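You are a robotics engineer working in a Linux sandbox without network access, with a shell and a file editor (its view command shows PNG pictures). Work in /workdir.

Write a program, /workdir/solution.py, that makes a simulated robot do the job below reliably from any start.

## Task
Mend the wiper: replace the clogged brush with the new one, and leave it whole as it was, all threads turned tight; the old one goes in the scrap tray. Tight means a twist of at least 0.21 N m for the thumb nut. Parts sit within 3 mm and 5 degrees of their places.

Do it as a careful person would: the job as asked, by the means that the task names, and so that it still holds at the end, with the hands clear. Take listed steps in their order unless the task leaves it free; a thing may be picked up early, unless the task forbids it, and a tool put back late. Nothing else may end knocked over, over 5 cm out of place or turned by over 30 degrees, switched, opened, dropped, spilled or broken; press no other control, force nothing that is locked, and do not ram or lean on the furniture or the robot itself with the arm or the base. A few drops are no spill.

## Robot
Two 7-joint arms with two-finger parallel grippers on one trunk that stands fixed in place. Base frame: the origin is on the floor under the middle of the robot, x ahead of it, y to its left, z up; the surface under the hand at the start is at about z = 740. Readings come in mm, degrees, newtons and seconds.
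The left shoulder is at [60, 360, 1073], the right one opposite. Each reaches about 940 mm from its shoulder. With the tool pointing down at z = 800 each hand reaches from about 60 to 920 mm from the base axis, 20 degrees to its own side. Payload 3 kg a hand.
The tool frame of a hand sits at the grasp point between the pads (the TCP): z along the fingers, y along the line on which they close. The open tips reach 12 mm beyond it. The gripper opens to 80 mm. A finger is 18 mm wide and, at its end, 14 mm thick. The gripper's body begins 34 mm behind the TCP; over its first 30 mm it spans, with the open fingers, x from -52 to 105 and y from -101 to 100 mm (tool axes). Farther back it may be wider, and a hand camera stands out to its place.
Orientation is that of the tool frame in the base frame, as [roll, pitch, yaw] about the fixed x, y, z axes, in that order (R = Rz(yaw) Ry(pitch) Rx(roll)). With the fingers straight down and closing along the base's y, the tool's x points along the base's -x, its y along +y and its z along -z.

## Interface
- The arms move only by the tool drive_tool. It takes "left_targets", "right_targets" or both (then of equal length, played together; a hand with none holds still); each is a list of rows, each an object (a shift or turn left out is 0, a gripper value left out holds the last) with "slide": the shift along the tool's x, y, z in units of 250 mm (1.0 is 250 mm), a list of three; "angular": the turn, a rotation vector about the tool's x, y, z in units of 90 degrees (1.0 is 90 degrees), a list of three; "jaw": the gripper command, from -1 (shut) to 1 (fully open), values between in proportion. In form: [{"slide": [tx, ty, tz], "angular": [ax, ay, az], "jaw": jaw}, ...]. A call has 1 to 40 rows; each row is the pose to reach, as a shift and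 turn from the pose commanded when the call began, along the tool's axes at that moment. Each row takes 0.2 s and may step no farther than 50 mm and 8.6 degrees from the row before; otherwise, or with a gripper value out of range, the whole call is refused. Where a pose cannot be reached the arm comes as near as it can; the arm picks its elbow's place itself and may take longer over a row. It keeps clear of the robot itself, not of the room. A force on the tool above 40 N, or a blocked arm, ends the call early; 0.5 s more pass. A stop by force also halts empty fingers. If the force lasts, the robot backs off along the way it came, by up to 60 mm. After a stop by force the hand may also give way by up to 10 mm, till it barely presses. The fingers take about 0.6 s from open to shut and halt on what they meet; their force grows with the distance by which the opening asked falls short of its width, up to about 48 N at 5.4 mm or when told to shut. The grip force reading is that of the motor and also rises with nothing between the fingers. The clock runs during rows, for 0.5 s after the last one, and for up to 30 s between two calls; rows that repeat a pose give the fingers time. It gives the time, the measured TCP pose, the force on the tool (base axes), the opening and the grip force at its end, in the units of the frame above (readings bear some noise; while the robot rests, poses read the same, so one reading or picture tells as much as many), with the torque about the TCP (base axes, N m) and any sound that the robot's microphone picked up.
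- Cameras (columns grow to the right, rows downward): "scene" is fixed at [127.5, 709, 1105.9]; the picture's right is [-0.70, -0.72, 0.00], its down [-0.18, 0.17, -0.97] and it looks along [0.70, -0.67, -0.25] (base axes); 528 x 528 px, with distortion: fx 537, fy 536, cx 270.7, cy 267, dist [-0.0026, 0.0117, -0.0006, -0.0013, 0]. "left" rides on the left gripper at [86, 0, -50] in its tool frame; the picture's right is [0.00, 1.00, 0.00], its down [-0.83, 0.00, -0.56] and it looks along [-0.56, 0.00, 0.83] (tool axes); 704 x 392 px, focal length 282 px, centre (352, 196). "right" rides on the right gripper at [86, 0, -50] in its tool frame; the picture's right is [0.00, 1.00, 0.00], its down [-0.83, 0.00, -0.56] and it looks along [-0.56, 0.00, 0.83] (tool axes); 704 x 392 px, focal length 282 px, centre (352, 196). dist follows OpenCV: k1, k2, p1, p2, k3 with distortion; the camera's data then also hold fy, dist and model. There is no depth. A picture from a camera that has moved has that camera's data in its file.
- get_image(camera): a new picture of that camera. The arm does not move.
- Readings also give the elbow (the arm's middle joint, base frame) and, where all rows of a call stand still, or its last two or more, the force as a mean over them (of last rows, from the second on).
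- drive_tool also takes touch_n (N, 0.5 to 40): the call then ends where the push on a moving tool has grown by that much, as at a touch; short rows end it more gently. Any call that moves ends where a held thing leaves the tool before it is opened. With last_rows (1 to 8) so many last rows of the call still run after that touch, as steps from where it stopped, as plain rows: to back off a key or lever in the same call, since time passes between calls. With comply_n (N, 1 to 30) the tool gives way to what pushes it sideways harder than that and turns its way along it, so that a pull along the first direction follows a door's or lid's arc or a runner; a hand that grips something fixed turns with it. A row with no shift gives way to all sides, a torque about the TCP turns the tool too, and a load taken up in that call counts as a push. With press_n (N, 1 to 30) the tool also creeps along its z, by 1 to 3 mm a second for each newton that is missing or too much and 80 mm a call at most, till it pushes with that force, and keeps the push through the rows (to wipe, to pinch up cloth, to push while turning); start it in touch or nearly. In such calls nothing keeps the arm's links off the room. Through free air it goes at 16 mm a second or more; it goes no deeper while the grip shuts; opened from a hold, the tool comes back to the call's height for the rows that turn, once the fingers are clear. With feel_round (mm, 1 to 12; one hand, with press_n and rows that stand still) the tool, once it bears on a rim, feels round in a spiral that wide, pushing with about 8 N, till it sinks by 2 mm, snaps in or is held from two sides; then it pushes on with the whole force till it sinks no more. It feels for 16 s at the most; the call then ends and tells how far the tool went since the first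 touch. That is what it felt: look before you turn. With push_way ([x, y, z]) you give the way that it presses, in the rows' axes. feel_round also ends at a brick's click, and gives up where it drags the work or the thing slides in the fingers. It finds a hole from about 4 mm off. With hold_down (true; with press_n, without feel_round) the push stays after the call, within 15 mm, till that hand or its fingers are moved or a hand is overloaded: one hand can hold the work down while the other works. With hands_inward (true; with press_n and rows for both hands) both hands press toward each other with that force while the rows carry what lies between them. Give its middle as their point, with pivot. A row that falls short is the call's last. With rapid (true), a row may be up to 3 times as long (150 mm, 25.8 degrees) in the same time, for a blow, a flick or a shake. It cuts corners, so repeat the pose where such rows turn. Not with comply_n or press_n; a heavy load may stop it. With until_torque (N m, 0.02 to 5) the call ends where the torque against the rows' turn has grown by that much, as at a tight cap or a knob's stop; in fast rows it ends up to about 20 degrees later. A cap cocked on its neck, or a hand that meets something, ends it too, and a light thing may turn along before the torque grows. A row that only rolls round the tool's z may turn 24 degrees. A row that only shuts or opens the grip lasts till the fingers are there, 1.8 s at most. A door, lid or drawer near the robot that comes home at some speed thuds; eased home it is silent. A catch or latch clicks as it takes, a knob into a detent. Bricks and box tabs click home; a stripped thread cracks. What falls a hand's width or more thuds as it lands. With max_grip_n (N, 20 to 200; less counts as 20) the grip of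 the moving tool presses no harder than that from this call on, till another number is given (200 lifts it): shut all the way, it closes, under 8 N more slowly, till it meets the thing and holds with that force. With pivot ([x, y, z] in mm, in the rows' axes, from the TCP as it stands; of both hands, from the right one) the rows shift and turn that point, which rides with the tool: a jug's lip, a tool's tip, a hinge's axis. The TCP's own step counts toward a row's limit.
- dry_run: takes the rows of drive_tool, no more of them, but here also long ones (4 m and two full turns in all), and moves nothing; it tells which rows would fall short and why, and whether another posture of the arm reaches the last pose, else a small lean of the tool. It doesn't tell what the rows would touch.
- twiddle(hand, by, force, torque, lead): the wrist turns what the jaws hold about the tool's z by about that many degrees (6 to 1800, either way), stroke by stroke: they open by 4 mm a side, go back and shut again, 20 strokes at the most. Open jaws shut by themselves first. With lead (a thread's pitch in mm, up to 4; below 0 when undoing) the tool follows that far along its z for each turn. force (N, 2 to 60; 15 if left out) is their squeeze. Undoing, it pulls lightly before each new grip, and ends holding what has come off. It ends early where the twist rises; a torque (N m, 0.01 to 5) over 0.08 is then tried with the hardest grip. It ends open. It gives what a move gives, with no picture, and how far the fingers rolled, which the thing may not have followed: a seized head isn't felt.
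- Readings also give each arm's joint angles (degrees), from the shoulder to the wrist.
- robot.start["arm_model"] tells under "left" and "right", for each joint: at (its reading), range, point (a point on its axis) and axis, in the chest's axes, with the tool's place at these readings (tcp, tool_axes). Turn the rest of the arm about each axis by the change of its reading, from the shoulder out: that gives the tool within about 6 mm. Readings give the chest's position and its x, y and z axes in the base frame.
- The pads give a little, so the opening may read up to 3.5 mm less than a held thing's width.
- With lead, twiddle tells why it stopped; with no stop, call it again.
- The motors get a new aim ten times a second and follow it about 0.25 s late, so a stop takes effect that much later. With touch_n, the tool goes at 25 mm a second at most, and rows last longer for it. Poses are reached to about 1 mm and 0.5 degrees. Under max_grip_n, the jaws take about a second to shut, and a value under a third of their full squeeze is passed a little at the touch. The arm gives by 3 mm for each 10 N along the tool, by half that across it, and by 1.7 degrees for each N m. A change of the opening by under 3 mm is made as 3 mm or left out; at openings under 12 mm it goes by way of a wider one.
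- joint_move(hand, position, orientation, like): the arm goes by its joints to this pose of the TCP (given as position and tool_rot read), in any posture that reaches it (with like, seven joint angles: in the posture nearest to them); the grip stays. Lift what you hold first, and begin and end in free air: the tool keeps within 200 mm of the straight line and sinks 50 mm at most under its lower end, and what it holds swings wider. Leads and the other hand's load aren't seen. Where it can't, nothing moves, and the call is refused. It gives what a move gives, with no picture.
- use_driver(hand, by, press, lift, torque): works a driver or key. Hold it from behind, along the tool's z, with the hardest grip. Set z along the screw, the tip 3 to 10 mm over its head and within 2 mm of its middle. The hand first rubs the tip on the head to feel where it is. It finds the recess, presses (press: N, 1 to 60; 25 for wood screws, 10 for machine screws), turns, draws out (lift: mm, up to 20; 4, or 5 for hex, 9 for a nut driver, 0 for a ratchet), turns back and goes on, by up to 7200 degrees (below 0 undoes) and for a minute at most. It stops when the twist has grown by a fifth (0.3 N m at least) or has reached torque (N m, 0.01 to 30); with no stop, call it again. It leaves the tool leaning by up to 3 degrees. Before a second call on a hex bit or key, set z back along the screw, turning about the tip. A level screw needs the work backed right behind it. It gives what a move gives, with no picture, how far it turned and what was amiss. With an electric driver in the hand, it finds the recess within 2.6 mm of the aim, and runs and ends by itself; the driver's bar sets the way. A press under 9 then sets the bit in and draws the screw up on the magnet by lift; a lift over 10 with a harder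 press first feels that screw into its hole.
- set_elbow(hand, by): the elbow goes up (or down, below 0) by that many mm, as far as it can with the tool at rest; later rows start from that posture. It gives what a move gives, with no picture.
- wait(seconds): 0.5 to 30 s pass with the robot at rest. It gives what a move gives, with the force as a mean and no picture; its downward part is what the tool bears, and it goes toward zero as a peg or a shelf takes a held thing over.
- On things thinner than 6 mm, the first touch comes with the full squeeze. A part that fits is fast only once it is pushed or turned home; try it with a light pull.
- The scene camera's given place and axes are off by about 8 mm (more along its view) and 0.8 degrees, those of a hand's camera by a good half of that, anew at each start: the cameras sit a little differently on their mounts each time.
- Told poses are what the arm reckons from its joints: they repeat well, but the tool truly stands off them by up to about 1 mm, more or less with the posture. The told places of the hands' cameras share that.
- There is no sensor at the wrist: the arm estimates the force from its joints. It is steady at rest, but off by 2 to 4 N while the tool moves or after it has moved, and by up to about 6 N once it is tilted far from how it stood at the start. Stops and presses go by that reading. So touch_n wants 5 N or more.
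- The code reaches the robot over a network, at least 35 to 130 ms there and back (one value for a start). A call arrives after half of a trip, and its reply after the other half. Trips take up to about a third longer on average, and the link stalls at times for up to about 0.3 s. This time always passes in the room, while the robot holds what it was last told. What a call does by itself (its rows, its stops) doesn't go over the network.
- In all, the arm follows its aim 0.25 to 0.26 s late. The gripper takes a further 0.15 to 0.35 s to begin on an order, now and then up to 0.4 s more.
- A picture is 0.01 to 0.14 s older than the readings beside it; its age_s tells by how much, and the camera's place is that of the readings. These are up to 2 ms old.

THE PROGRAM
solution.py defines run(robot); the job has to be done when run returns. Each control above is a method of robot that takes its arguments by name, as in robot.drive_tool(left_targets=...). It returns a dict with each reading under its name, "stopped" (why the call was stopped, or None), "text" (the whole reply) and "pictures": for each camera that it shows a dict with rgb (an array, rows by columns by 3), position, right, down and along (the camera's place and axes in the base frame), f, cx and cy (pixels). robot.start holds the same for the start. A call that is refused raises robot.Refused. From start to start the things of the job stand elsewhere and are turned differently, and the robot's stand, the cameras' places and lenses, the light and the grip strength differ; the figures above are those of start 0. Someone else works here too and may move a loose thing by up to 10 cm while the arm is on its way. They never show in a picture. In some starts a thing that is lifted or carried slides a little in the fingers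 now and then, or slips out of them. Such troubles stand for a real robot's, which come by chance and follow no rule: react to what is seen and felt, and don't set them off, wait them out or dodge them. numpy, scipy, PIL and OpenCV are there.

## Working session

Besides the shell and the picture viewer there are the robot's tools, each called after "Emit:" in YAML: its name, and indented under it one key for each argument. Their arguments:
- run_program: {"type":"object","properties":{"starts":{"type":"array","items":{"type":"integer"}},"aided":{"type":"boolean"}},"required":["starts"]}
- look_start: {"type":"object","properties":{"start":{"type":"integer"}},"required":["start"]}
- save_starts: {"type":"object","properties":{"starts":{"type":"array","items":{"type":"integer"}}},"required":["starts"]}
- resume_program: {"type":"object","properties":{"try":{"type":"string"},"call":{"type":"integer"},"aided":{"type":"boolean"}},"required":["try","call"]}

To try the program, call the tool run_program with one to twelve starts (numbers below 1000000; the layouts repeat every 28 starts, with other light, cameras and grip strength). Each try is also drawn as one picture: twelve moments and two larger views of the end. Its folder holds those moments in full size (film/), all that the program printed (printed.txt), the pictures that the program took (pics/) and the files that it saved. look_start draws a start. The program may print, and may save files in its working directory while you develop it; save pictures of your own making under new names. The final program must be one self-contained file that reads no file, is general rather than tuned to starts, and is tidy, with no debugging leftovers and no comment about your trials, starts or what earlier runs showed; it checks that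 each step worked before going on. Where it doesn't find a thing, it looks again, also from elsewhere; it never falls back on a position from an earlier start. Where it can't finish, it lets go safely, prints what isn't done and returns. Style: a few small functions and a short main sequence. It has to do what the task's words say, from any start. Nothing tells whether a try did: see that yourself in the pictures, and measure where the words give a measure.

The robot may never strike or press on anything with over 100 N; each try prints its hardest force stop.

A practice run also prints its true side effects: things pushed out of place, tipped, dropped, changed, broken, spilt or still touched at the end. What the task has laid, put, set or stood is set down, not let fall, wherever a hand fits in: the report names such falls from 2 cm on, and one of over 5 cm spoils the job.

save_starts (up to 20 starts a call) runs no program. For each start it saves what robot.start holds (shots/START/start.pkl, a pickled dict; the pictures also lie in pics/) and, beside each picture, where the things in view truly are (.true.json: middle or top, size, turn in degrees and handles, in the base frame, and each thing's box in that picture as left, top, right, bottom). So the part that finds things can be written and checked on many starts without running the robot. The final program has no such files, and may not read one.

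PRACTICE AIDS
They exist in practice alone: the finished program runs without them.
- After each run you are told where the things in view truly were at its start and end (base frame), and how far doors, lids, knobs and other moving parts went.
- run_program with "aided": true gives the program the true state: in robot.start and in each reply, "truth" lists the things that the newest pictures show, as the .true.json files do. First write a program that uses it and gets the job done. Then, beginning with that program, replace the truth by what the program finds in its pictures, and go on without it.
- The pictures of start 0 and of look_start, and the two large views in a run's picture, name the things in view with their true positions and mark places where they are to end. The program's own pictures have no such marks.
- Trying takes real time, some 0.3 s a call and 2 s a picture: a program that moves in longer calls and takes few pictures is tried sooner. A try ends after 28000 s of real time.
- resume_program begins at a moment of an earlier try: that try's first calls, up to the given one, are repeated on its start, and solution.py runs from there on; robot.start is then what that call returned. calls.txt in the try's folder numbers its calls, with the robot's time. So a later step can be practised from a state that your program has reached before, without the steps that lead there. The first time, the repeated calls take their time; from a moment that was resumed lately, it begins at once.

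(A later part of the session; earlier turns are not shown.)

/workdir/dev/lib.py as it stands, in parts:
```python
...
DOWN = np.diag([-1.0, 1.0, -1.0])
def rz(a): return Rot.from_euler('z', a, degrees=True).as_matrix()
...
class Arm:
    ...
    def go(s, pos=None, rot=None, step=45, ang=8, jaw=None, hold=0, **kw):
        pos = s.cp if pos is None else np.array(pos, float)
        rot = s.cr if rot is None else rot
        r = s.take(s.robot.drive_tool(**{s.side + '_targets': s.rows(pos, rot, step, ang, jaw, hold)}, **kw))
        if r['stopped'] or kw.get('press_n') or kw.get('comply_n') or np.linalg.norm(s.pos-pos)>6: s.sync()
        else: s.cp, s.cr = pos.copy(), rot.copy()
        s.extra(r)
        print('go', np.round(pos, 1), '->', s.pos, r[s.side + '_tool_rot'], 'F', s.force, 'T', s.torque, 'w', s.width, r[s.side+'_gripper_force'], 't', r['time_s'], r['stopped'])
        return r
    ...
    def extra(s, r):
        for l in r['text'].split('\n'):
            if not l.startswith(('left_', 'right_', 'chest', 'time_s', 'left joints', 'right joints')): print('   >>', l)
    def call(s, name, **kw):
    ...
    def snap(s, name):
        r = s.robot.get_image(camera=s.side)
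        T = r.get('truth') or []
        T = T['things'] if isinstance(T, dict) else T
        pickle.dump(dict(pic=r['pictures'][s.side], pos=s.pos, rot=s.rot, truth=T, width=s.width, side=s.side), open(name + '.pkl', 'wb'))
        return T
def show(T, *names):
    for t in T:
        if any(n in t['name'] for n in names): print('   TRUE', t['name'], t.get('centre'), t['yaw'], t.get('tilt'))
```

Emit:
run_program:
  starts: [0,2,6,20,23,8]
  aided: true

```text
start 0: the program ran to its end; ended at 677 s after 375 calls; force stops 11, the hardest at 62 N; side effects: wh parts was pushed out of place; wh base was pushed out of place; picture: runs/007_start0/film.png
truly, at the start (base frame, mm): orange flap bar middle [766.0, 100.0, 794.0], turned -90.0 degrees; spacer bar middle [745.0, 100.0, 804.0], turned -90.0 degrees; brush middle [812.0, 374.0, 750.0], turned -83.0 degrees; spacer sleeve middle [745.0, 136.0, 832.0], turned -90.0 degrees; spacer sleeve middle [745.0, 64.0, 832.0], turned -90.0 degrees; finger guard middle [742.0, 100.0, 855.0], turned -90.0 degrees; thumb nut middle [745.0, 136.0, 855.0], turned -90.0 degrees; thumb nut middle [745.0, 64.0, 855.0], turned -90.0 degrees; clogged brush middle [729.0, 100.0, 816.0], turned -90.0 degrees; scrap top [795.0, -200.0, 744.0], turned -90.0 degrees; parts tray middle [650.0, 370.0, 746.0], turned -90.0 degrees; scrap tray middle [795.0, -200.0, 755.0], turned -90.0 degrees; wiper block middle [745.0, 100.0, 802.0], turned -90.0 degrees; spares tray middle [814.0, 374.0, 747.0], turned -86.0 degrees
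truly, at the end (base frame, mm): orange flap bar middle [927.0, 255.0, 800.0], turned -91.0 degrees; spacer bar middle [906.0, 255.0, 810.0], turned -91.0 degrees; brush middle [546.0, 227.0, 746.0], turned -72.0 degrees; spacer sleeve middle [906.0, 292.0, 837.0], turned -94.0 degrees; spacer sleeve middle [906.0, 220.0, 839.0], turned -91.0 degrees; finger guard middle [903.0, 257.0, 861.0], turned -91.0 degrees; thumb nut middle [907.0, 293.0, 867.0], turned 55.0 degrees; thumb nut middle [906.0, 221.0, 869.0], turned -163.0 degrees; clogged brush middle [891.0, 256.0, 822.0], turned -91.0 degrees; scrap top [796.0, -200.0, 744.0], turned -90.0 degrees; wiper block middle [906.0, 255.0, 808.0], turned -91.0 degrees; parts tray middle [895.0, 302.0, 746.0], turned -91.0 degrees; spares tray middle [1035.0, 361.0, 747.0], turned -91.0 degrees; leaflet middle [1109.0, 45.0, 873.0], turned -114.0 degrees; scrap tray middle [796.0, -200.0, 755.0], turned -90.0 degrees
3 222.8 896.1] [-179.9, 0.0, 95.3] F [-2.1 -1.7  0.4] T [ 0.13 -0.09  0.02] w 35.8 0.0 t 655.0 None
   >> stops so far: 11, the hardest at 62 N
go [854.3 222.8 896.1] -> [854.9 221.9 896.2] [-179.9, 0.0, -155.1] F [-0.7 -1.6  0.1] T [ 0.27 -0.02 -0.08] w 35.8 0.1 t 658.4 None
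   >> left hand out of reach, approached as far as the arm can: row 1 (row 1: the arm is stretched; short by 31.0 mm and 0.0 degrees)
   >> stops so far: 11, the hardest at 62 N
go [905.4 219.  862.5] -> [854.8 222.1 896.1] [-179.9, 0.0, -155.2] F [ 0.1 -1.2 -0.4] T [0.25 0.09 0.  ] w 35.8 0.2 t 659.2 None
   >> stops so far: 11, the hardest at 62 N
go [854.8 222.1 896.1] -> [854.8 222.1 896.1] [-179.9, 0.0, -155.2] F [ 0.1 -1.2 -0.4] T [0.25 0.09 0.  ] w 0.0 36.7 t 660.5 None
   >> stops so far: 11, the hardest at 62 N
go [854.8 222.1 896.1] -> [854.4 223.1 896. ] [-179.9, -0.1, 95.1] F [ 0.1 -1.9 -0.6] T [ 0.17 -0.03 -0.09] w 0.0 36.9 t 666.7 None
   >> stops so far: 11, the hardest at 62 N
wait {'seconds': 0.5} -> [854.3 223.  895.7] [-179.9, -0.1, 95.2] F [ 0.1 -1.9 -0.5] T [ 0.16 -0.03 -0.1 ] w 0.0 37.1 t 667.8 None
   >> stops so far: 11, the hardest at 62 N
go [854.3 223.  895.7] -> [854.3 223.  895.7] [-179.9, -0.1, 95.2] F [ 0.2 -1.9 -0.6] T [ 0.17 -0.03 -0.09] w 35.8 0.0 t 669.0 None
   >> stops so far: 11, the hardest at 62 N
go [854.3 223.  895.7] -> [854.7 222.3 896.3] [-179.9, 0.1, -155.0] F [-0.2 -2.2  1.5] T [ 0.21  0.05 -0.07] w 35.8 0.0 t 672.3 None
## snap 87 nut_tight [854.7 222.3 896.3]
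   TRUE thumb nut [907.0, 293.0, 867.0] 55.0 2
   TRUE thumb nut [906.0, 221.0, 869.0] -163.0 2
   TRUE wiper block [906.0, 255.0, 808.0] -91.0 2
   >> stops so far: 11, the hardest at 62 N
go [854.3 223.  895.7] -> [854.6 222.6 896.3] [-179.9, 0.1, -155.2] F [-0.2 -2.3  1.1] T [ 0.22  0.05 -0.09] w 35.8 0.1 t 673.4 None
   >> left hand out of reach, approached as far as the arm can: row 1 (row 1: the arm is stretched; short by 12.0 mm and 0.0 degrees)
   >> stops so far: 11, the hardest at 62 N
go [854.3 223.  940.7] -> [853.2 223.  929.4] [-179.9, 0.1, -155.2] F [-0.8 -1.9 -0.3] T [ 0.27 -0.02  0.03] w 35.8 0.1 t 674.3 None
## snap 88 nut_done [853.2 223.  929.4]
   TRUE thumb nut [907.0, 293.0, 867.0] 55.0 2
   TRUE thumb nut [906.0, 221.0, 869.0] -163.0 2
   TRUE wiper block [906.0, 255.0, 808.0] -91.0 2
   >> stops so far: 11, the hardest at 62 N
go [793.2 223.  989.4] -> [793.4 222.5 989.2] [180.0, 0.0, -155.2] F [-1.  -1.2  0.7] T [ 0.05 -0.04  0.02] w 35.8 0.1 t 676.7 None

start 2: the program ran to its end; ended at 773 s after 413 calls; force stops 6, the hardest at 59 N; side effects: wh base was pushed out of place; picture: runs/007_start2/film.png
truly, at the start (base frame, mm): orange flap bar middle [766.0, 0.0, 794.0], turned -90.0 degrees; spacer bar middle [745.0, 0.0, 804.0], turned -90.0 degrees; brush middle [824.0, 265.0, 750.0], turned -88.0 degrees; spacer sleeve middle [745.0, 36.0, 832.0], turned -90.0 degrees; spacer sleeve middle [745.0, -36.0, 832.0], turned -90.0 degrees; finger guard middle [742.0, 0.0, 855.0], turned -90.0 degrees; thumb nut middle [745.0, 36.0, 855.0], turned -90.0 degrees; thumb nut middle [745.0, -36.0, 855.0], turned -90.0 degrees; clogged brush middle [729.0, 0.0, 816.0], turned -90.0 degrees; scrap top [795.0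, -300.0, 744.0], turned -90.0 degrees; parts tray middle [650.0, 270.0, 746.0], turned -90.0 degrees; spares tray middle [825.0, 266.0, 747.0], turned -91.0 degrees; wiper block middle [745.0, 0.0, 802.0], turned -90.0 degrees
truly, at the end (base frame, mm): orange flap bar middle [818.0, -302.0, 805.0], turned -91.0 degrees; spacer bar middle [800.0, -301.0, 821.0], turned -91.0 degrees; brush middle [776.0, -137.0, 746.0], turned -89.0 degrees; spacer sleeve middle [809.0, -266.0, 847.0], turned -88.0 degrees; spacer sleeve middle [807.0, -338.0, 847.0], turned -91.0 degrees; finger guard middle [811.0, -302.0, 870.0], turned -91.0 degrees; thumb nut middle [817.0, -266.0, 876.0], turned -159.0 degrees; thumb nut middle [814.0, -338.0, 870.0], turned 144.0 degrees; clogged brush middle [788.0, -301.0, 836.0], turned -91.0 degrees; wiper block middle [799.0, -302.0, 818.0], turned -91.0 degrees; scrap tray middle [807.0, -299.0, 755.0], turned -91.0 degrees; leaflet middle [1041.0, -3.0, 873.0], turned -84.0 degrees
  0.8] T [-0.01  0.02  0.12] w 36.1 0.0 t 750.8 None
   >> stops so far: 6, the hardest at 59 N
go [ 719.5 -103.4  897.8] -> [ 720.5 -103.9  898.1] [-179.8, 0.2, -154.9] F [-0.9 -0.8  0.5] T [ 0.13 -0.19  0.07] w 36.1 0.0 t 754.2 None
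   >> left hand out of reach, approached as far as the arm can: row 1 (row 1: the arm is stretched; short by 41.0 mm and 0.0 degrees)
   >> stops so far: 6, the hardest at 59 N
go [ 798.4 -338.   862.5] -> [ 720. -105.  898.] [-179.9, 0.1, -155.1] F [-0.7 -0.3  1.7] T [0.14 0.04 0.07] w 36.1 0.1 t 755.1 None
   >> stops so far: 6, the hardest at 59 N
go [ 720. -105.  898.] -> [ 719.9 -105.   897.9] [-179.9, 0.1, -155.1] F [-0.8 -0.4  1.8] T [0.15 0.05 0.08] w 0.0 33.5 t 756.7 None
   >> stops so far: 6, the hardest at 59 N
go [ 720. -105.  898.] -> [ 719.5 -104.1  897.1] [-179.9, 0.1, 95.0] F [-1.1  0.5  2.1] T [ 0.02 -0.1   0.2 ] w 0.0 33.1 t 763.3 None
   >> stops so far: 6, the hardest at 59 N
wait {'seconds': 0.5} -> [ 719.6 -104.2  897.3] [-179.9, 0.1, 95.1] F [-1.2  0.5  2.1] T [ 0.02 -0.11  0.21] w 0.0 33.7 t 764.4 None
   >> stops so far: 6, the hardest at 59 N
go [ 719.6 -104.2  897.3] -> [ 719.6 -104.2  897.3] [-179.9, 0.1, 95.1] F [-1.1  0.6  2.1] T [ 0.01 -0.1   0.19] w 36.1 0.0 t 765.6 None
   >> stops so far: 6, the hardest at 59 N
go [ 719.6 -104.2  897.3] -> [ 719.3 -105.   898.2] [-180.0, 0.1, -155.1] F [-0.7 -0.9  1.9] T [0.25 0.11 0.21] w 36.1 0.0 t 769.2 None
## snap 87 nut_tight [ 719.3 -105.   898.2]
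   TRUE thumb nut [817.0, -266.0, 876.0] -159.0 16
   TRUE thumb nut [814.0, -338.0, 870.0] 144.0 16
   TRUE wiper block [799.0, -302.0, 818.0] -91.0 16
   >> stops so far: 6, the hardest at 59 N
go [ 719.6 -104.2  897.3] -> [ 719.2 -104.9  898. ] [-180.0, 0.1, -155.2] F [-1.  -0.9  1.3] T [0.29 0.06 0.21] w 36.1 0.1 t 770.2 None
   >> left hand out of reach, approached as far as the arm can: row 1 (row 1: the arm is stretched; short by 12.0 mm and 0.0 degrees)
   >> stops so far: 6, the hardest at 59 N
go [ 719.6 -104.2  942.3] -> [ 718.4 -103.6  931.5] [-179.8, 0.2, -155.2] F [-0.4 -1.5 -0.5] T [0.34 0.   0.21] w 36.1 0.0 t 771.2 None
## snap 88 nut_done [ 718.4 -103.6  931.5]
   TRUE thumb nut [817.0, -266.0, 876.0] -159.0 16
   TRUE thumb nut [814.0, -338.0, 870.0] 144.0 16
   TRUE wiper block [799.0, -302.0, 818.0] -91.0 16
   >> stops so far: 6, the hardest at 59 N
go [ 658.4 -103.6  991.5] -> [ 658.5 -103.2  989.8] [-180.0, 0.2, -155.1] F [-0.3 -0.1  0.1] T [ 0.01 -0.13  0.  ] w 36.1 0.1 t 772.7 None

start 6: the program ran to its end; ended at 636 s after 377 calls; force stops 13, the hardest at 61 N; side effects: wh base was pushed out of place; wh parts was pushed out of place; picture: runs/007_start6/film.png
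truly, at the start (base frame, mm): orange flap bar middle [766.0, -50.0, 794.0], turned -90.0 degrees; spacer bar middle [745.0, -50.0, 804.0], turned -90.0 degrees; brush middle [861.0, 214.0, 750.0], turned -63.0 degrees; spacer sleeve middle [745.0, -14.0, 832.0], turned -90.0 degrees; finger guard middle [742.0, -50.0, 855.0], turned -90.0 degrees; thumb nut middle [745.0, -14.0, 855.0], turned -90.0 degrees; thumb nut middle [745.0, -86.0, 855.0], turned -90.0 degrees; clogged brush middle [729.0, -50.0, 816.0], turned -90.0 degrees; scrap top [795.0, -350.0, 744.0], turned -90.0 degrees; scrap tray middle [795.0, -350.0, 755.0], turned -90.0 degrees; parts tray middle [650.0, 220.0, 746.0], turned -90.0 degrees; wiper block middle [745.0, -50.0, 802.0], turned -90.0 degrees; spares tray middle [862.0, 215.0, 747.0], turned -66.0 degrees
truly, at the end (base frame, mm): orange flap bar middle [826.0, 192.0, 798.0], turned -81.0 degrees; spacer bar middle [805.0, 188.0, 808.0], turned -81.0 degrees; brush middle [947.0, 194.0, 750.0], turned -69.0 degrees; finger guard middle [802.0, 187.0, 859.0], turned -81.0 degrees; thumb nut middle [799.0, 223.0, 866.0], turned 167.0 degrees; thumb nut middle [810.0, 152.0, 866.0], turned -116.0 degrees; clogged brush middle [790.0, 185.0, 820.0], turned -81.0 degrees; scrap top [796.0, -352.0, 744.0], turned -90.0 degrees; wiper block middle [804.0, 188.0, 806.0], turned -81.0 degrees; parts tray middle [806.0, 181.0, 746.0], turned -79.0 degrees; spares tray middle [942.0, 217.0, 747.0], turned -79.0 degrees
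23.5 912.1] -> [705.  123.5 912.1] [179.7, 0.3, 95.0] F [0.1 2.5 1.5] T [-0.26 -0.03  0.09] w 36.0 0.0 t 612.0 None
   >> stops so far: 13, the hardest at 61 N
go [705.  123.5 912.1] -> [704.5 123.2 912.3] [179.8, 0.0, -154.7] F [0.1 0.5 0.8] T [-0.05  0.07  0.02] w 36.0 0.1 t 615.4 None
   >> right hand out of reach, approached as far as the arm can: row 1 (row 1: the arm is stretched; short by 39.0 mm and 0.0 degrees)
   >> stops so far: 13, the hardest at 61 N
go [809.6 152.4 862.5] -> [705.5 122.8 911.4] [179.8, 0.0, -154.9] F [-0.3  1.4  0.6] T [-0.25  0.06  0.08] w 36.0 0.0 t 616.1 None
   >> stops so far: 13, the hardest at 61 N
go [705.5 122.8 911.4] -> [705.3 123.  911.5] [179.8, 0.0, -154.9] F [-0.4  1.5  0.8] T [-0.26  0.05  0.09] w 0.0 33.4 t 617.5 None
   >> stops so far: 13, the hardest at 61 N
go [705.5 122.8 911.4] -> [705.6 123.  911.4] [179.9, 0.0, 94.8] F [0.5 0.7 0.4] T [-0.18  0.2   0.18] w 0.0 33.5 t 625.6 None
   >> stops so far: 13, the hardest at 61 N
wait {'seconds': 0.5} -> [705.5 123.2 911.8] [179.8, 0.0, 94.9] F [0.6 0.8 0.7] T [-0.18  0.22  0.19] w 0.0 32.9 t 626.7 None
   >> stops so far: 13, the hardest at 61 N
go [705.5 123.2 911.8] -> [705.5 123.2 911.8] [179.8, 0.0, 94.9] F [0.5 0.7 0.6] T [-0.18  0.2   0.18] w 36.0 0.1 t 627.9 None
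   >> stops so far: 13, the hardest at 61 N
go [705.5 123.2 911.8] -> [704.7 122.2 911.7] [179.8, -0.2, -155.2] F [0.3 3.  0.2] T [-0.35 -0.02  0.14] w 36.0 0.0 t 631.4 None
## snap 87 nut_tight [704.7 122.2 911.7]
   TRUE thumb nut [799.0, 223.0, 866.0] 167.0 0
   TRUE thumb nut [810.0, 152.0, 866.0] -116.0 0
   TRUE wiper block [804.0, 188.0, 806.0] -81.0 0
   >> stops so far: 13, the hardest at 61 N
go [705.5 123.2 911.8] -> [704.8 122.1 911.7] [179.8, -0.2, -155.1] F [0.4 3.1 0.2] T [-0.36 -0.02  0.15] w 36.0 0.0 t 632.6 None
   >> right hand out of reach, approached as far as the arm can: row 1 (row 1: the arm is stretched; short by 23.0 mm and 0.0 degrees)
   >> stops so far: 13, the hardest at 61 N
go [705.5 123.2 956.8] -> [703.5 121.5 934.1] [179.8, -0.1, -155.1] F [-0.1  2.1  1.2] T [-0.18 -0.05  0.  ] w 36.0 0.1 t 633.5 None
## snap 88 nut_done [703.5 121.5 934.1]
   TRUE thumb nut [799.0, 223.0, 866.0] 167.0 0
   TRUE thumb nut [810.0, 152.0, 866.0] -116.0 0
   TRUE wiper block [804.0, 188.0, 806.0] -81.0 0
   >> stops so far: 13, the hardest at 61 N
go [643.5 121.5 994.1] -> [644.1 122.4 992.5] [179.8, -0.2, -155.1] F [-0.5  0.7  0.9] T [-0.24 -0.08  0.17] w 36.0 0.0 t 635.7 None

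start 20: the program ran to its end; ended at 781 s after 408 calls; force stops 4, the hardest at 43 N; side effects: wh base was pushed out of place; wh scrap was pushed out of place; picture: runs/007_start20/film.png
truly, at the start (base frame, mm): orange flap bar middle [766.0, -100.0, 794.0], turned -90.0 degrees; spacer bar middle [745.0, -100.0, 804.0], turned -90.0 degrees; brush middle [824.0, 182.0, 750.0], turned -78.0 degrees; spacer sleeve middle [745.0, -136.0, 832.0], turned -90.0 degrees; finger guard middle [742.0, -100.0, 855.0], turned -90.0 degrees; thumb nut middle [745.0, -64.0, 855.0], turned -90.0 degrees; thumb nut middle [745.0, -136.0, 855.0], turned -90.0 degrees; clogged brush middle [729.0, -100.0, 816.0], turned -90.0 degrees; scrap top [795.0, -400.0, 744.0], turned -90.0 degrees; scrap tray middle [795.0, -400.0, 755.0], turned -90.0 degrees; parts tray middle [650.0, 170.0, 746.0], turned -90.0 degrees; spares tray middle [826.0, 183.0, 747.0], turned -81.0 degrees; wiper block middle [745.0, -100.0, 802.0], turned -90.0 degrees
truly, at the end (base frame, mm): orange flap bar middle [943.0, -618.0, 814.0], turned -63.0 degrees; spacer bar middle [922.0, -625.0, 824.0], turned -64.0 degrees; brush middle [795.0, -100.0, 746.0], turned -84.0 degrees; finger guard middle [913.0, -613.0, 873.0], turned -63.0 degrees; thumb nut middle [899.0, -580.0, 869.0], turned -133.0 degrees; thumb nut middle [930.0, -642.0, 890.0], turned -177.0 degrees; clogged brush middle [907.0, -629.0, 835.0], turned -64.0 degrees; wiper block middle [923.0, -626.0, 822.0], turned -63.0 degrees; scrap tray middle [1021.0, -733.0, 755.0], turned -73.0 degrees; parts tray middle [663.0, 151.0, 746.0], turned -86.0 degrees; leaflet middle [1007.0, -164.0,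 873.0], turned -92.0 degrees
0.01] w 36.0 0.2 t 758.9 None
   >> stops so far: 4, the hardest at 43 N
go [ 852.4 -502.   909.6] -> [ 852.6 -502.8  909.7] [180.0, -0.1, -154.9] F [-1.9  2.1  0.1] T [-0.21 -0.17 -0.03] w 36.0 0.0 t 762.3 None
   >> right hand out of reach, approached as far as the arm can: row 1 (row 1: the arm is stretched; short by 36.0 mm and 0.0 degrees)
   >> stops so far: 4, the hardest at 43 N
go [ 939.3 -658.1  862.5] -> [ 853.1 -504.   909.7] [-179.9, 0.0, -155.1] F [-2.   2.1  0.3] T [-0.09 -0.13  0.11] w 36.0 0.0 t 763.0 None
   >> stops so far: 4, the hardest at 43 N
go [ 853.1 -504.   909.7] -> [ 853.6 -503.1  909.6] [-179.9, 0.0, -155.1] F [-2.5  2.8 -0.4] T [-0.31 -0.2   0.07] w 0.0 28.4 t 764.4 None
   >> stops so far: 4, the hardest at 43 N
go [ 853.1 -504.   909.7] -> [ 853.4 -503.5  909.7] [-180.0, 0.3, 95.1] F [-3.4  1.7 -0.8] T [-0.19 -0.36  0.1 ] w 0.0 28.9 t 770.5 None
   >> stops so far: 4, the hardest at 43 N
wait {'seconds': 0.5} -> [ 853.3 -503.4  909.8] [180.0, 0.3, 95.3] F [-3.2  1.8 -0.8] T [-0.19 -0.32  0.08] w 0.0 29.1 t 771.6 None
   >> stops so far: 4, the hardest at 43 N
go [ 853.3 -503.4  909.8] -> [ 853.3 -503.4  909.8] [180.0, 0.3, 95.3] F [-3.1  1.9 -0.7] T [-0.21 -0.31  0.08] w 36.0 0.1 t 773.2 None
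   >> stops so far: 4, the hardest at 43 N
go [ 853.3 -503.4  909.8] -> [ 853.1 -503.6  908.6] [179.9, 0.0, -155.0] F [-1.2  1.3  1.4] T [-0.12 -0.06  0.01] w 36.0 0.1 t 776.5 None
## snap 82 nut_tight [ 853.1 -503.6  908.6]
   TRUE thumb nut [899.0, -580.0, 869.0] -133.0 17
   TRUE thumb nut [930.0, -642.0, 890.0] -177.0 17
   TRUE wiper block [923.0, -626.0, 822.0] -63.0 17
   >> stops so far: 4, the hardest at 43 N
go [ 853.3 -503.4  909.8] -> [ 852.8 -503.4  909.8] [179.9, 0.0, -155.2] F [-1.4  1.3  0.8] T [-0.12 -0.09  0.04] w 36.0 0.0 t 777.5 None
   >> right hand out of reach, approached as far as the arm can: row 1 (row 1: the arm is stretched; short by 23.0 mm and 0.0 degrees)
   >> stops so far: 4, the hardest at 43 N
go [ 853.3 -503.4  954.8] -> [ 851.6 -503.   932.5] [-180.0, 0.1, -155.2] F [-2.5  0.4  0.6] T [ 0.03 -0.27 -0.01] w 36.0 0.1 t 778.4 None
## snap 83 nut_done [ 851.6 -503.   932.5]
   TRUE thumb nut [899.0, -580.0, 869.0] -133.0 17
   TRUE thumb nut [930.0, -642.0, 890.0] -177.0 17
   TRUE wiper block [923.0, -626.0, 822.0] -63.0 17
   >> stops so far: 4, the hardest at 43 N
go [ 791.6 -503.   992.5] -> [ 791.9 -503.5  990.9] [179.9, 0.0, -155.2] F [-2.8  0.4  0.9] T [-0.03 -0.17  0.17] w 36.0 0.0 t 780.6 None

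start 23: the program ran to its end; ended at 565 s after 331 calls; force stops 17, the hardest at 67 N; side effects: wh base was pushed out of place; picture: runs/007_start23/film.png
truly, at the start (base frame, mm): orange flap bar middle [766.0, 0.0, 794.0], turned -90.0 degrees; spacer bar middle [745.0, 0.0, 804.0], turned -90.0 degrees; brush middle [896.0, 259.0, 750.0], turned -98.0 degrees; spacer sleeve middle [745.0, 36.0, 832.0], turned -90.0 degrees; spacer sleeve middle [745.0, -36.0, 832.0], turned -90.0 degrees; finger guard middle [742.0, 0.0, 855.0], turned -90.0 degrees; thumb nut middle [745.0, 36.0, 855.0], turned -90.0 degrees; thumb nut middle [745.0, -36.0, 855.0], turned -90.0 degrees; clogged brush middle [729.0, 0.0, 816.0], turned -90.0 degrees; scrap top [795.0, -300.0, 744.0], turned -90.0 degrees; scrap tray middle [795.0, -300.0, 755.0], turned -90.0 degrees; parts tray middle [650.0, 270.0, 746.0], turned -90.0 degrees; wiper block middle [745.0, 0.0, 802.0], turned -90.0 degrees
truly, at the end (base frame, mm): orange flap bar middle [829.0, 145.0, 803.0], turned -91.0 degrees; spacer bar middle [807.0, 145.0, 812.0], turned -91.0 degrees; spacer sleeve middle [806.0, 182.0, 839.0], turned -89.0 degrees; spacer sleeve middle [804.0, 110.0, 840.0], turned -82.0 degrees; finger guard middle [800.0, 146.0, 862.0], turned -91.0 degrees; thumb nut middle [804.0, 182.0, 868.0], turned 70.0 degrees; thumb nut middle [803.0, 110.0, 869.0], turned -35.0 degrees; clogged brush middle [791.0, 146.0, 823.0], turned -91.0 degrees; scrap top [795.0, -300.0, 744.0], turned -90.0 degrees; wiper block middle [807.0, 146.0, 810.0], turned -91.0 degrees; parts tray middle [775.0, 188.0, 746.0], turned -82.0 degrees; spares tray middle [937.0, 260.0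, 747.0], turned -95.0 degrees; leaflet middle [1032.0, -90.0, 873.0], turned -93.0 degrees; scrap tray middle [795.0, -300.0, 755.0], turned -90.0 degrees
tool; the commanded pose is now the measured one
## snap 85 nut_turn [805.3 113.4 890.6]
   TRUE thumb nut [804.0, 187.0, 868.0] 69.0 4
   TRUE thumb nut [802.0, 115.0, 870.0] -174.0 4
   >> stops so far: 17, the hardest at 67 N
go [805.7 114.  887.9] -> [805.8 113.  890.5] [-179.6, -0.1, -155.6] F [-3.5 -0.9  4.8] T [ 0.02 -0.05  0.02] w 0.0 28.8 t 546.1 None
   >> stops so far: 17, the hardest at 67 N
drive_tool {} -> [805.7 113.5 887.6] [-179.9, -0.3, -155.2] F [ 0.6  1.1 -1.3] T [-0.17  0.03 -0.18] w 36.2 0.0 t 556.6 None
## snap 86 nut_turn [805.7 113.5 887.6]
   TRUE thumb nut [803.0, 184.0, 868.0] 69.0 4
   TRUE thumb nut [801.0, 112.0, 869.0] -28.0 4
   >> stops so far: 17, the hardest at 67 N
go [804.7 111.  862.5] -> [805.2 110.7 867.1] [-179.8, 0.4, -155.3] F [-4.   1.6  8.1] T [-0.03  0.04 -0.02] w 36.0 0.1 t 557.5 None
   >> stops so far: 17, the hardest at 67 N
go [804.7 111.  862.5] -> [805.7 111.6 867.4] [-179.3, 0.8, -155.4] F [-2.   2.7  8.1] T [-0.18 -0.21 -0.24] w 27.2 35.8 t 559.0 None
   >> stops so far: 17, the hardest at 67 N
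   >> stopped in row 3 (left hand): the torque grew by the amount asked; the commanded pose is now the measured one
go [804.7 111.  862.5] -> [805.8 111.2 867.4] [-179.7, 0.9, -164.7] F [-0.5  0.6  0.6] T [-0.01 -0.08 -0.02] w 27.2 36.2 t 560.5 stopped in row 3 (left hand): the torque grew by the amount asked; the commanded pose is now the measured one
   >> stops so far: 17, the hardest at 67 N
wait {'seconds': 0.5} -> [805.8 111.2 867.4] [-179.7, 1.0, -164.7] F [-0.5  0.8 -0.4] T [ 0.   -0.04 -0.03] w 27.2 36.2 t 561.6 None
## snap 87 nut_tight [805.8 111.2 867.4]
   TRUE thumb nut [804.0, 182.0, 868.0] 70.0 4
   TRUE thumb nut [803.0, 110.0, 869.0] -35.0 4
   TRUE wiper block [807.0, 146.0, 809.0] -91.0 4
   >> stops so far: 17, the hardest at 67 N
go [805.8 111.2 867.4] -> [805.9 111.2 867.9] [-179.6, 1.0, -164.7] F [-0.1  0.7 -0.1] T [-0.06 -0.16  0.03] w 36.0 0.0 t 563.0 None
   >> stops so far: 17, the hardest at 67 N
go [805.8 111.2 912.4] -> [805.8 111.3 911.3] [-179.7, 1.0, -164.7] F [ 0.4  0.  -1. ] T [-0.1   0.18 -0.03] w 36.0 0.0 t 563.8 None
## snap 88 nut_done [805.8 111.3 911.3]
   TRUE thumb nut [804.0, 182.0, 868.0] 70.0 4
   TRUE thumb nut [803.0, 110.0, 869.0] -35.0 4
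   TRUE wiper block [807.0, 146.0, 810.0] -91.0 4
   >> stops so far: 17, the hardest at 67 N
go [745.8 111.2 972.4] -> [746.3 110.9 972.4] [-179.6, 1.1, -164.7] F [ 0.9  1.  -1.1] T [-0.18  0.05 -0.05] w 36.0 0.1 t 565.0 None

start 8: the program ran to its end; ended at 678 s after 373 calls; force stops 20, the hardest at 68 N; side effects: wh base was pushed out of place; picture: runs/007_start8/film.png
truly, at the start (base frame, mm): orange flap bar middle [766.0, 100.0, 794.0], turned -90.0 degrees; spacer bar middle [745.0, 100.0, 804.0], turned -90.0 degrees; brush middle [866.0, 373.0, 750.0], turned -108.0 degrees; spacer sleeve middle [745.0, 136.0, 832.0], turned -90.0 degrees; spacer sleeve middle [745.0, 64.0, 832.0], turned -90.0 degrees; finger guard middle [742.0, 100.0, 855.0], turned -90.0 degrees; thumb nut middle [745.0, 136.0, 855.0], turned -90.0 degrees; thumb nut middle [745.0, 64.0, 855.0], turned -90.0 degrees; clogged brush middle [729.0, 100.0, 816.0], turned -90.0 degrees; scrap top [795.0, -200.0, 744.0], turned -90.0 degrees; parts tray middle [650.0, 370.0, 746.0], turned -90.0 degrees; scrap tray middle [795.0, -200.0, 755.0], turned -90.0 degrees; wiper block middle [745.0, 100.0, 802.0], turned -90.0 degrees; spares tray middle [868.0, 374.0, 747.0], turned -111.0 degrees
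truly, at the end (base frame, mm): orange flap bar middle [658.0, 256.0, 794.0], turned -90.0 degrees; spacer bar middle [637.0, 255.0, 804.0], turned -90.0 degrees; brush middle [590.0, 131.0, 746.0], turned -18.0 degrees; spacer sleeve middle [636.0, 291.0, 832.0], turned -109.0 degrees; finger guard middle [634.0, 256.0, 855.0], turned -89.0 degrees; thumb nut middle [636.0, 291.0, 859.0], turned 39.0 degrees; thumb nut middle [637.0, 219.0, 862.0], turned 94.0 degrees; clogged brush middle [621.0, 255.0, 816.0], turned -89.0 degrees; scrap top [795.0, -198.0, 744.0], turned -90.0 degrees; wiper block middle [637.0, 255.0, 802.0], turned -89.0 degrees; parts tray middle [644.0, 487.0, 746.0], turned -86.0 degrees; spares tray middle [868.0, 374.0, 747.0], turned -111.0 degrees; scrap tray middle [795.0, -198.0, 755.0], turned -90.0 degrees
st at 68 N
go [668.1 225.8 862.5] -> [666.3 219.5 864.4] [-179.4, -0.4, 94.6] F [-5.8 -8.6  4.2] T [-0.2   0.55  0.16] w 26.8 49.4 t 658.7 None
   >> stops so far: 20, the hardest at 68 N
wait {'seconds': 0.5} -> [666.6 219.8 864.3] [-179.5, -0.3, 94.7] F [-5.  -8.   3.7] T [-0.25  0.52  0.16] w 26.8 48.9 t 659.8 None
   >> stops so far: 20, the hardest at 68 N
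go [666.6 219.8 864.3] -> [666.6 219.8 864.3] [-179.4, -0.4, 94.7] F [-0.3  1.2 -1.1] T [-0.27  0.24  0.03] w 35.7 0.0 t 661.4 None
   >> stops so far: 20, the hardest at 68 N
go [666.6 219.8 864.3] -> [670.6 228.  866.9] [-180.0, 0.6, -154.9] F [5.4 3.  6.5] T [ 0.13  0.06 -0.21] w 35.9 0.5 t 664.8 None
   >> stops so far: 20, the hardest at 68 N
go [668.1 225.8 862.5] -> [670.5 227.9 866.8] [179.9, 0.4, -155.0] F [ 9.2  6.5 13.8] T [ 0.34  0.12 -0.31] w 36.1 1.1 t 665.6 None
   >> stops so far: 20, the hardest at 68 N
go [668.1 225.8 862.5] -> [671.9 232.  867.9] [-179.7, 0.2, -154.7] F [13.1 14.9 14.1] T [-0.03  0.37 -0.09] w 0.0 36.9 t 667.0 None
   >> stops so far: 20, the hardest at 68 N
   >> stopped in row 18 (left hand): the torque grew by the amount asked; the commanded pose is now the measured one
go [671.9 232.  867.9] -> [668.5 219.6 860. ] [-179.7, -0.3, 138.9] F [ 3.   0.1 -0.2] T [-0.06  0.17  0.04] w 0.0 37.6 t 672.8 stopped in row 18 (left hand): the torque grew by the amount asked; the commanded pose is now the measured one
   >> stops so far: 20, the hardest at 68 N
wait {'seconds': 0.5} -> [668.5 219.5 860. ] [-179.6, -0.2, 138.6] F [ 2.3  0.7 -0.2] T [-0.08  0.15  0.03] w 0.0 37.5 t 673.9 None
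## snap 87 nut_tight [668.5 219.5 860. ]
   TRUE thumb nut [637.0, 292.0, 859.0] 40.0 0
   TRUE thumb nut [639.0, 220.0, 862.0] 145.0 0
   TRUE wiper block [638.0, 256.0, 802.0] -89.0 0
   >> stops so far: 20, the hardest at 68 N
go [668.5 219.5 860. ] -> [667.8 219.3 860.1] [-179.6, -0.2, 138.7] F [ 1.7 -0.3 -1. ] T [-0.09  0.16  0.06] w 35.9 0.0 t 675.4 None
   >> stops so far: 20, the hardest at 68 N
go [668.5 219.5 905. ] -> [667.9 220.1 905.5] [-179.7, -0.2, 138.7] F [-0.2  0.3 -0.2] T [-0.09  0.19 -0.13] w 35.9 0.1 t 676.4 None
## snap 88 nut_done [667.9 220.1 905.5]
   TRUE thumb nut [636.0, 291.0, 859.0] 39.0 0
   TRUE thumb nut [637.0, 219.0, 862.0] 94.0 0
   TRUE wiper block [637.0, 255.0, 802.0] -89.0 0
   >> stops so far: 20, the hardest at 68 N
go [608.5 219.5 965. ] -> [607.  219.3 965. ] [-179.7, -0.1, 138.7] F [ 1.8  0.1 -1.1] T [-0.09  0.39 -0.02] w 35.9 0.2 t 677.7 None
```

```bash
cd /workdir; ls -la --time-style=full-iso runs/007*/printed.txt runs/007*/solution.py
```

```text
-rw-r--r-- 1 agent agent 71247 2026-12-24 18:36:31.546192527 +0000 runs/007_start0/printed.txt
-rw-r--r-- 1 agent agent 13368 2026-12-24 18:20:07.789239850 +0000 runs/007_start0/solution.py
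-rw-r--r-- 1 agent agent 80682 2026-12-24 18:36:05.498804576 +0000 runs/007_start2/printed.txt
-rw-r--r-- 1 agent agent 13368 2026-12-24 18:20:06.292654739 +0000 runs/007_start2/solution.py
-rw-r--r-- 1 agent agent 78358 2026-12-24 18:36:04.549694977 +0000 runs/007_start20/printed.txt
-rw-r--r-- 1 agent agent 13368 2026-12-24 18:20:07.422776147 +0000 runs/007_start20/solution.py
-rw-r--r-- 1 agent agent 64293 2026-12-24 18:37:44.631503821 +0000 runs/007_start23/printed.txt
-rw-r--r-- 1 agent agent 13368 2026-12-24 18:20:05.793351072 +0000 runs/007_start23/solution.py
-rw-r--r-- 1 agent agent 70438 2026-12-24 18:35:51.221765565 +0000 runs/007_start6/printed.txt
-rw-r--r-- 1 agent agent 13368 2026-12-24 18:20:51.960449073 +0000 runs/007_start6/solution.py
-rw-r--r-- 1 agent agent 71449 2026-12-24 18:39:33.161412638 +0000 runs/007_start8/printed.txt
-rw-r--r-- 1 agent agent 13368 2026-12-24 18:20:55.883705499 +0000 runs/007_start8/solution.py
```

```bash
cd /workdir; sed -n '/nut_over/,/nut_put/p' runs/007_start0/printed.txt | head -42 | cut -c1-190
```

```text
## snap 6 nut_over [744.8 135.9 890.3]
   TRUE wiper block [745.0, 100.0, 802.0] -90.0 0
go [745. 136. 862.] -> [744.9 135.9 862.4] [179.9, 0.0, 154.9] F [ 0.  -1.6 -0.6] T [0.06 0.03 0.03] w 35.8 0.1 t 19.3 None
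drive_tool {} -> [745.2 136.1 862.2] [179.9, 0.1, 154.8] F [-0.1 -1.1 -0.1] T [0.08 0.06 0.06] w 36.2 0.1 t 29.9 None
go [745.  136.  863.1] -> [744.7 136.  863.2] [179.9, 0.0, 155.1] F [-1.3 -1.8 -1. ] T [ 0.21 -0.09  0.02] w 36.2 0.0 t 30.6 None
drive_tool {} -> [744.8 135.8 862.6] [179.9, -0.1, 155.1] F [ 0.6 -2.2 -1.6] T [0.19 0.05 0.03] w 35.8 0.1 t 41.8 None
go [745.  136.  864.3] -> [745.4 136.1 864.9] [179.9, 0.0, 155.3] F [-1.4 -1.7 -1.1] T [ 0.19 -0.09 -0.04] w 35.8 0.0 t 42.5 None
drive_tool {} -> [744.8 135.7 863.9] [-179.7, 0.0, 154.5] F [-1.3 -1.6 -0.6] T [ 0.03 -0.03  0.03] w 35.8 0.0 t 53.3 None
go [745.  136.  865.4] -> [745.7 136.7 866.5] [179.8, 0.2, 155.5] F [-0.9 -2.8 -1.1] T [ 0.27 -0.05  0.16] w 35.8 0.1 t 54.1 None
drive_tool {} -> [745.3 136.3 866.4] [179.7, -0.1, 155.3] F [-0.2 -1.3 -0.9] T [0.16 0.   0.08] w 35.8 0.1 t 64.7 None
go [745.  136.  866.6] -> [745.3 136.  866. ] [-179.7, 0.1, 155.3] F [-0.4 -1.2 -1.6] T [0.13 0.11 0.11] w 35.8 0.2 t 65.4 None
drive_tool {} -> [745.2 136.  866.5] [-179.8, 0.4, 155.0] F [-1.5 -1.9  0. ] T [ 0.18 -0.23  0.07] w 35.8 0.1 t 75.7 None
go [745.  136.  867.7] -> [744.9 135.9 868.5] [-180.0, -0.1, 155.1] F [-0.8 -2.6 -0.1] T [ 0.26 -0.1  -0.12] w 35.8 0.0 t 76.5 None
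drive_tool {} -> [744.6 135.9 867.3] [179.8, -0.3, 155.1] F [-0.3 -1.1 -0.7] T [ 0.11 -0.14  0.06] w 35.8 0.0 t 87.5 None
go [745.  136.  868.9] -> [744.7 136.1 869.1] [180.0, 0.2, 155.3] F [-0.5 -2.5 -0.6] T [0.26 0.05 0.03] w 35.8 0.0 t 88.2 None
drive_tool {} -> [744.9 136.8 869.4] [-179.9, 0.0, 155.0] F [-0.5 -0.5 -1.4] T [0.   0.18 0.06] w 36.2 0.1 t 92.1 None
go [745. 136. 869.] -> [745.4 135.7 868.7] [-179.9, 0.0, 155.3] F [-0.7 -0.7 -0.7] T [-0.02 -0.06  0.07] w 36.2 0.0 t 92.9 None
go [745. 136. 869.] -> [745.6 135.9 868.7] [-180.0, 0.0, 155.3] F [-0.6 -0.7  0. ] T [ 0.11 -0.09  0.11] w 26.6 47.8 t 94.2 None
## snap 7 nut_grip [745.6 135.9 868.7]
   TRUE thumb nut [745.0, 136.0, 862.0] -157.0 0
   TRUE thumb nut [745.0, 64.0, 855.0] -90.0 0
   TRUE wiper block [745.0, 100.0, 802.0] -90.0 0
   >> stopped in row 1 (left hand): the force on the tool changed by as much as was asked; the commanded pose now lies on the row's line, as far along as the tool got
go [745. 136. 889.] -> [745.1 136.1 868.8] [-179.9, -0.1, 155.3] F [-4.2  0.5  0.3] T [ 0.14 -0.14  0.05] w 26.6 48.1 t 95.3 stopped in row 1 (left hand): the force on the tool changed by as
go [745.1 136.1 888.8] -> [742.7 134.7 877.3] [179.8, -0.4, 155.2] F [ -0.3  -4.  -24.9] T [ 0.45 -0.19  0.1 ] w 26.6 47.9 t 96.1 None
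## snap 8 nut_held [742.7 134.7 877.3]
   TRUE thumb nut [742.0, 135.0, 866.0] -160.0 2
   TRUE thumb nut [744.0, 64.0, 856.0] -89.0 2
   >> stopped in row 1 (left hand): the held thing left the tool; the commanded pose is now the measured one
go [742.7 134.7 915. ] -> [745.5 136.1 927. ] [-180.0, 0.1, 155.3] F [-1.5 -1.8 -0.8] T [ 0.1  -0.09  0.08] w 0.0 35.5 t 97.3 stopped in row 1 (left hand): the held thing left the tool; the 
go [610. 325. 915.] -> [609.7 326.  915.1] [180.0, 0.3, 180.0] F [-1.2 -2.9 -0.3] T [ 0.22 -0.24  0.07] w 0.0 35.8 t 99.2 None
go [610. 325. 774.] -> [610.2 325.1 774.1] [-180.0, -0.1, 179.9] F [-1.6 -2.  -0.6] T [ 0.26 -0.2   0.08] w 0.0 35.9 t 100.6 None
## snap 9 nut_held2 [610.2 325.1 774.1]
   TRUE thumb nut [742.0, 141.0, 862.0] -160.0 0
   TRUE thumb nut [743.0, 69.0, 855.0] -89.0 0
   >> stopped in row 2 (left hand): the force on the tool changed by as much as was asked; the commanded pose now lies on the row's line, as far along as the tool got
go [610. 325. 754.] -> [610.2 325.1 756.4] [-180.0, -0.1, 179.9] F [-0.9 -1.9 -0.4] T [ 0.21 -0.08  0.09] w 0.0 35.7 t 102.3 stopped in row 2 (left hand): the force on the tool changed by as
   >> stops so far: 1, the hardest at 40 N
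   >> stopped in row 1 (left hand): the force on the tool passed its limit at 40 N (the readings are from after the stop); the commanded pose is now the measured one
go [610.2 325.1 756.4] -> [610.3 325.1 756.5] [-179.9, -0.1, 179.9] F [-1.2 -2.9 -0.9] T [ 0.35 -0.14  0.02] w 34.9 0.1 t 103.3 stopped in row 1 (left hand): the force on the tool passed its
   >> stops so far: 1, the hardest at 40 N
go [610.3 325.1 801.5] -> [610.  324.6 801.4] [-179.9, 0.0, 179.9] F [ 0.3 -1.9 -0.2] T [ 0.2  -0.07  0.01] w 34.9 0.0 t 104.3 None
```

```bash
cd /workdir; sed -i '1a _LOG = open("log.txt", "w", buffering=1)\nimport builtins\ndef print(*a): builtins.print(*a, file=_LOG)' dev/lib.py
sed -i "s/'left joints', 'right joints'))/'left joints', 'right joints', 'stops so far'))/; s/'t', r\['time_s'\], r\['stopped'\])/'t', r['time_s'])/" dev/lib.py
cat dev/lib.py > solution.py; cat >> solution.py <<'E'
def run(robot):
    L = Arm(robot, 'left')
    P = np.array([745, 136, 869.])
    for i in range(6):
        L.go(P, rz(-20) @ DOWN)
        L.go(jaw=0, hold=1); show(L.snap('g%d' % i), 'nut')
        L.go(P + [0, 0, 1.5], hold=1)
        L.go(P + [0, 0, 2.5], rz(80) @ DOWN); show(L.snap('h%d' % i), 'nut')
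        r = L.go(P + [0, 0, 25], step=10, touch_n=6); show(L.snap('i%d' % i), 'nut')
        if not r['stopped']: break
        L.go(jaw=36, hold=1)
E
```

```text
(no output)
```

Emit:
resume_program:
  try: "005_start0"
  call: 45
  aided: true

```text
start 0: the program ran to its end; ended at 135 s after 8 calls; force stops 0; side effects: wh nut0 is still touched; picture: runs/008_start0/film.png
truly, at the start (base frame, mm): orange flap bar middle [766.0, 100.0, 794.0], turned -90.0 degrees; spacer bar middle [745.0, 100.0, 804.0], turned -90.0 degrees; brush middle [812.0, 374.0, 750.0], turned -83.0 degrees; spacer sleeve middle [745.0, 136.0, 832.0], turned -90.0 degrees; spacer sleeve middle [745.0, 64.0, 832.0], turned -90.0 degrees; finger guard middle [742.0, 100.0, 855.0], turned -90.0 degrees; thumb nut middle [745.0, 136.0, 855.0], turned -90.0 degrees; thumb nut middle [745.0, 64.0, 855.0], turned -90.0 degrees; clogged brush middle [729.0, 100.0, 816.0], turned -90.0 degrees; scrap top [795.0, -200.0, 744.0], turned -90.0 degrees; parts tray middle [650.0, 370.0, 746.0], turned -90.0 degrees; scrap tray middle [795.0, -200.0, 755.0], turned -90.0 degrees; wiper block middle [745.0, 100.0, 802.0], turned -90.0 degrees; spares tray middle [814.0, 374.0, 747.0], turned -86.0 degrees
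truly, at the end (base frame, mm): orange flap bar middle [766.0, 100.0, 794.0], turned -90.0 degrees; spacer bar middle [745.0, 100.0, 804.0], turned -90.0 degrees; brush middle [812.0, 374.0, 750.0], turned -83.0 degrees; spacer sleeve middle [745.0, 136.0, 832.0], turned -90.0 degrees; spacer sleeve middle [745.0, 64.0, 832.0], turned -90.0 degrees; finger guard middle [742.0, 100.0, 855.0], turned -90.0 degrees; thumb nut middle [745.0, 135.0, 887.0], turned -73.0 degrees; thumb nut middle [745.0, 64.0, 855.0], turned -90.0 degrees; clogged brush middle [729.0, 100.0, 816.0], turned -90.0 degrees; scrap top [795.0, -200.0, 744.0], turned -90.0 degrees; wiper block middle [745.0, 100.0, 802.0], turned -90.0 degrees; leaflet middle [1006.0, 77.0, 873.0], turned -89.0 degrees; spares tray middle [814.0, 374.0, 747.0], turned -86.0 degrees; parts tray middle [650.0, 370.0, 746.0], turned -90.0 degrees; scrap tray middle [795.0, -200.0, 755.0], turned -90.0 degrees
```

```bash
cd /workdir; cat runs/$(ls runs | tail -1)/log.txt | grep -v ', 64.0' | cut -c1-170
```

```text
go [745. 136. 869.] -> [745.6 135.9 868.9] [179.7, 0.0, 160.5] F [-0.7 -2.1 -1.3] T [0.31 0.01 0.07] w 36.5 0.1 t 127.7
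go [745. 136. 869.] -> [745.6 136.1 869.8] [179.8, 0.1, 160.5] F [-0.1 -2.3  0. ] T [ 0.28 -0.06  0.13] w 27.2 48.4 t 129.1
   TRUE thumb nut [745.0, 136.0, 862.0] -173.0 0
go [745.  136.  870.5] -> [745.3 136.2 870.4] [179.7, 0.0, 160.5] F [-0.1 -1.4 -1.6] T [ 0.24 -0.02  0.1 ] w 27.2 48.1 t 130.2
go [745.  136.  871.5] -> [745.3 136.4 872.3] [-179.9, 0.3, -99.4] F [-1.8 -0.7 -1.7] T [ 0.11 -0.14  0.03] w 27.2 48.0 t 133.3
   TRUE thumb nut [745.0, 136.0, 865.0] -73.0 0
go [745. 136. 894.] -> [745.3 135.8 894.2] [-179.9, 0.3, -99.5] F [ 0.  -2.  -2.6] T [ 0.17 -0.02 -0.02] w 27.2 47.9 t 134.9
   TRUE thumb nut [745.0, 135.0, 887.0] -73.0 0
```

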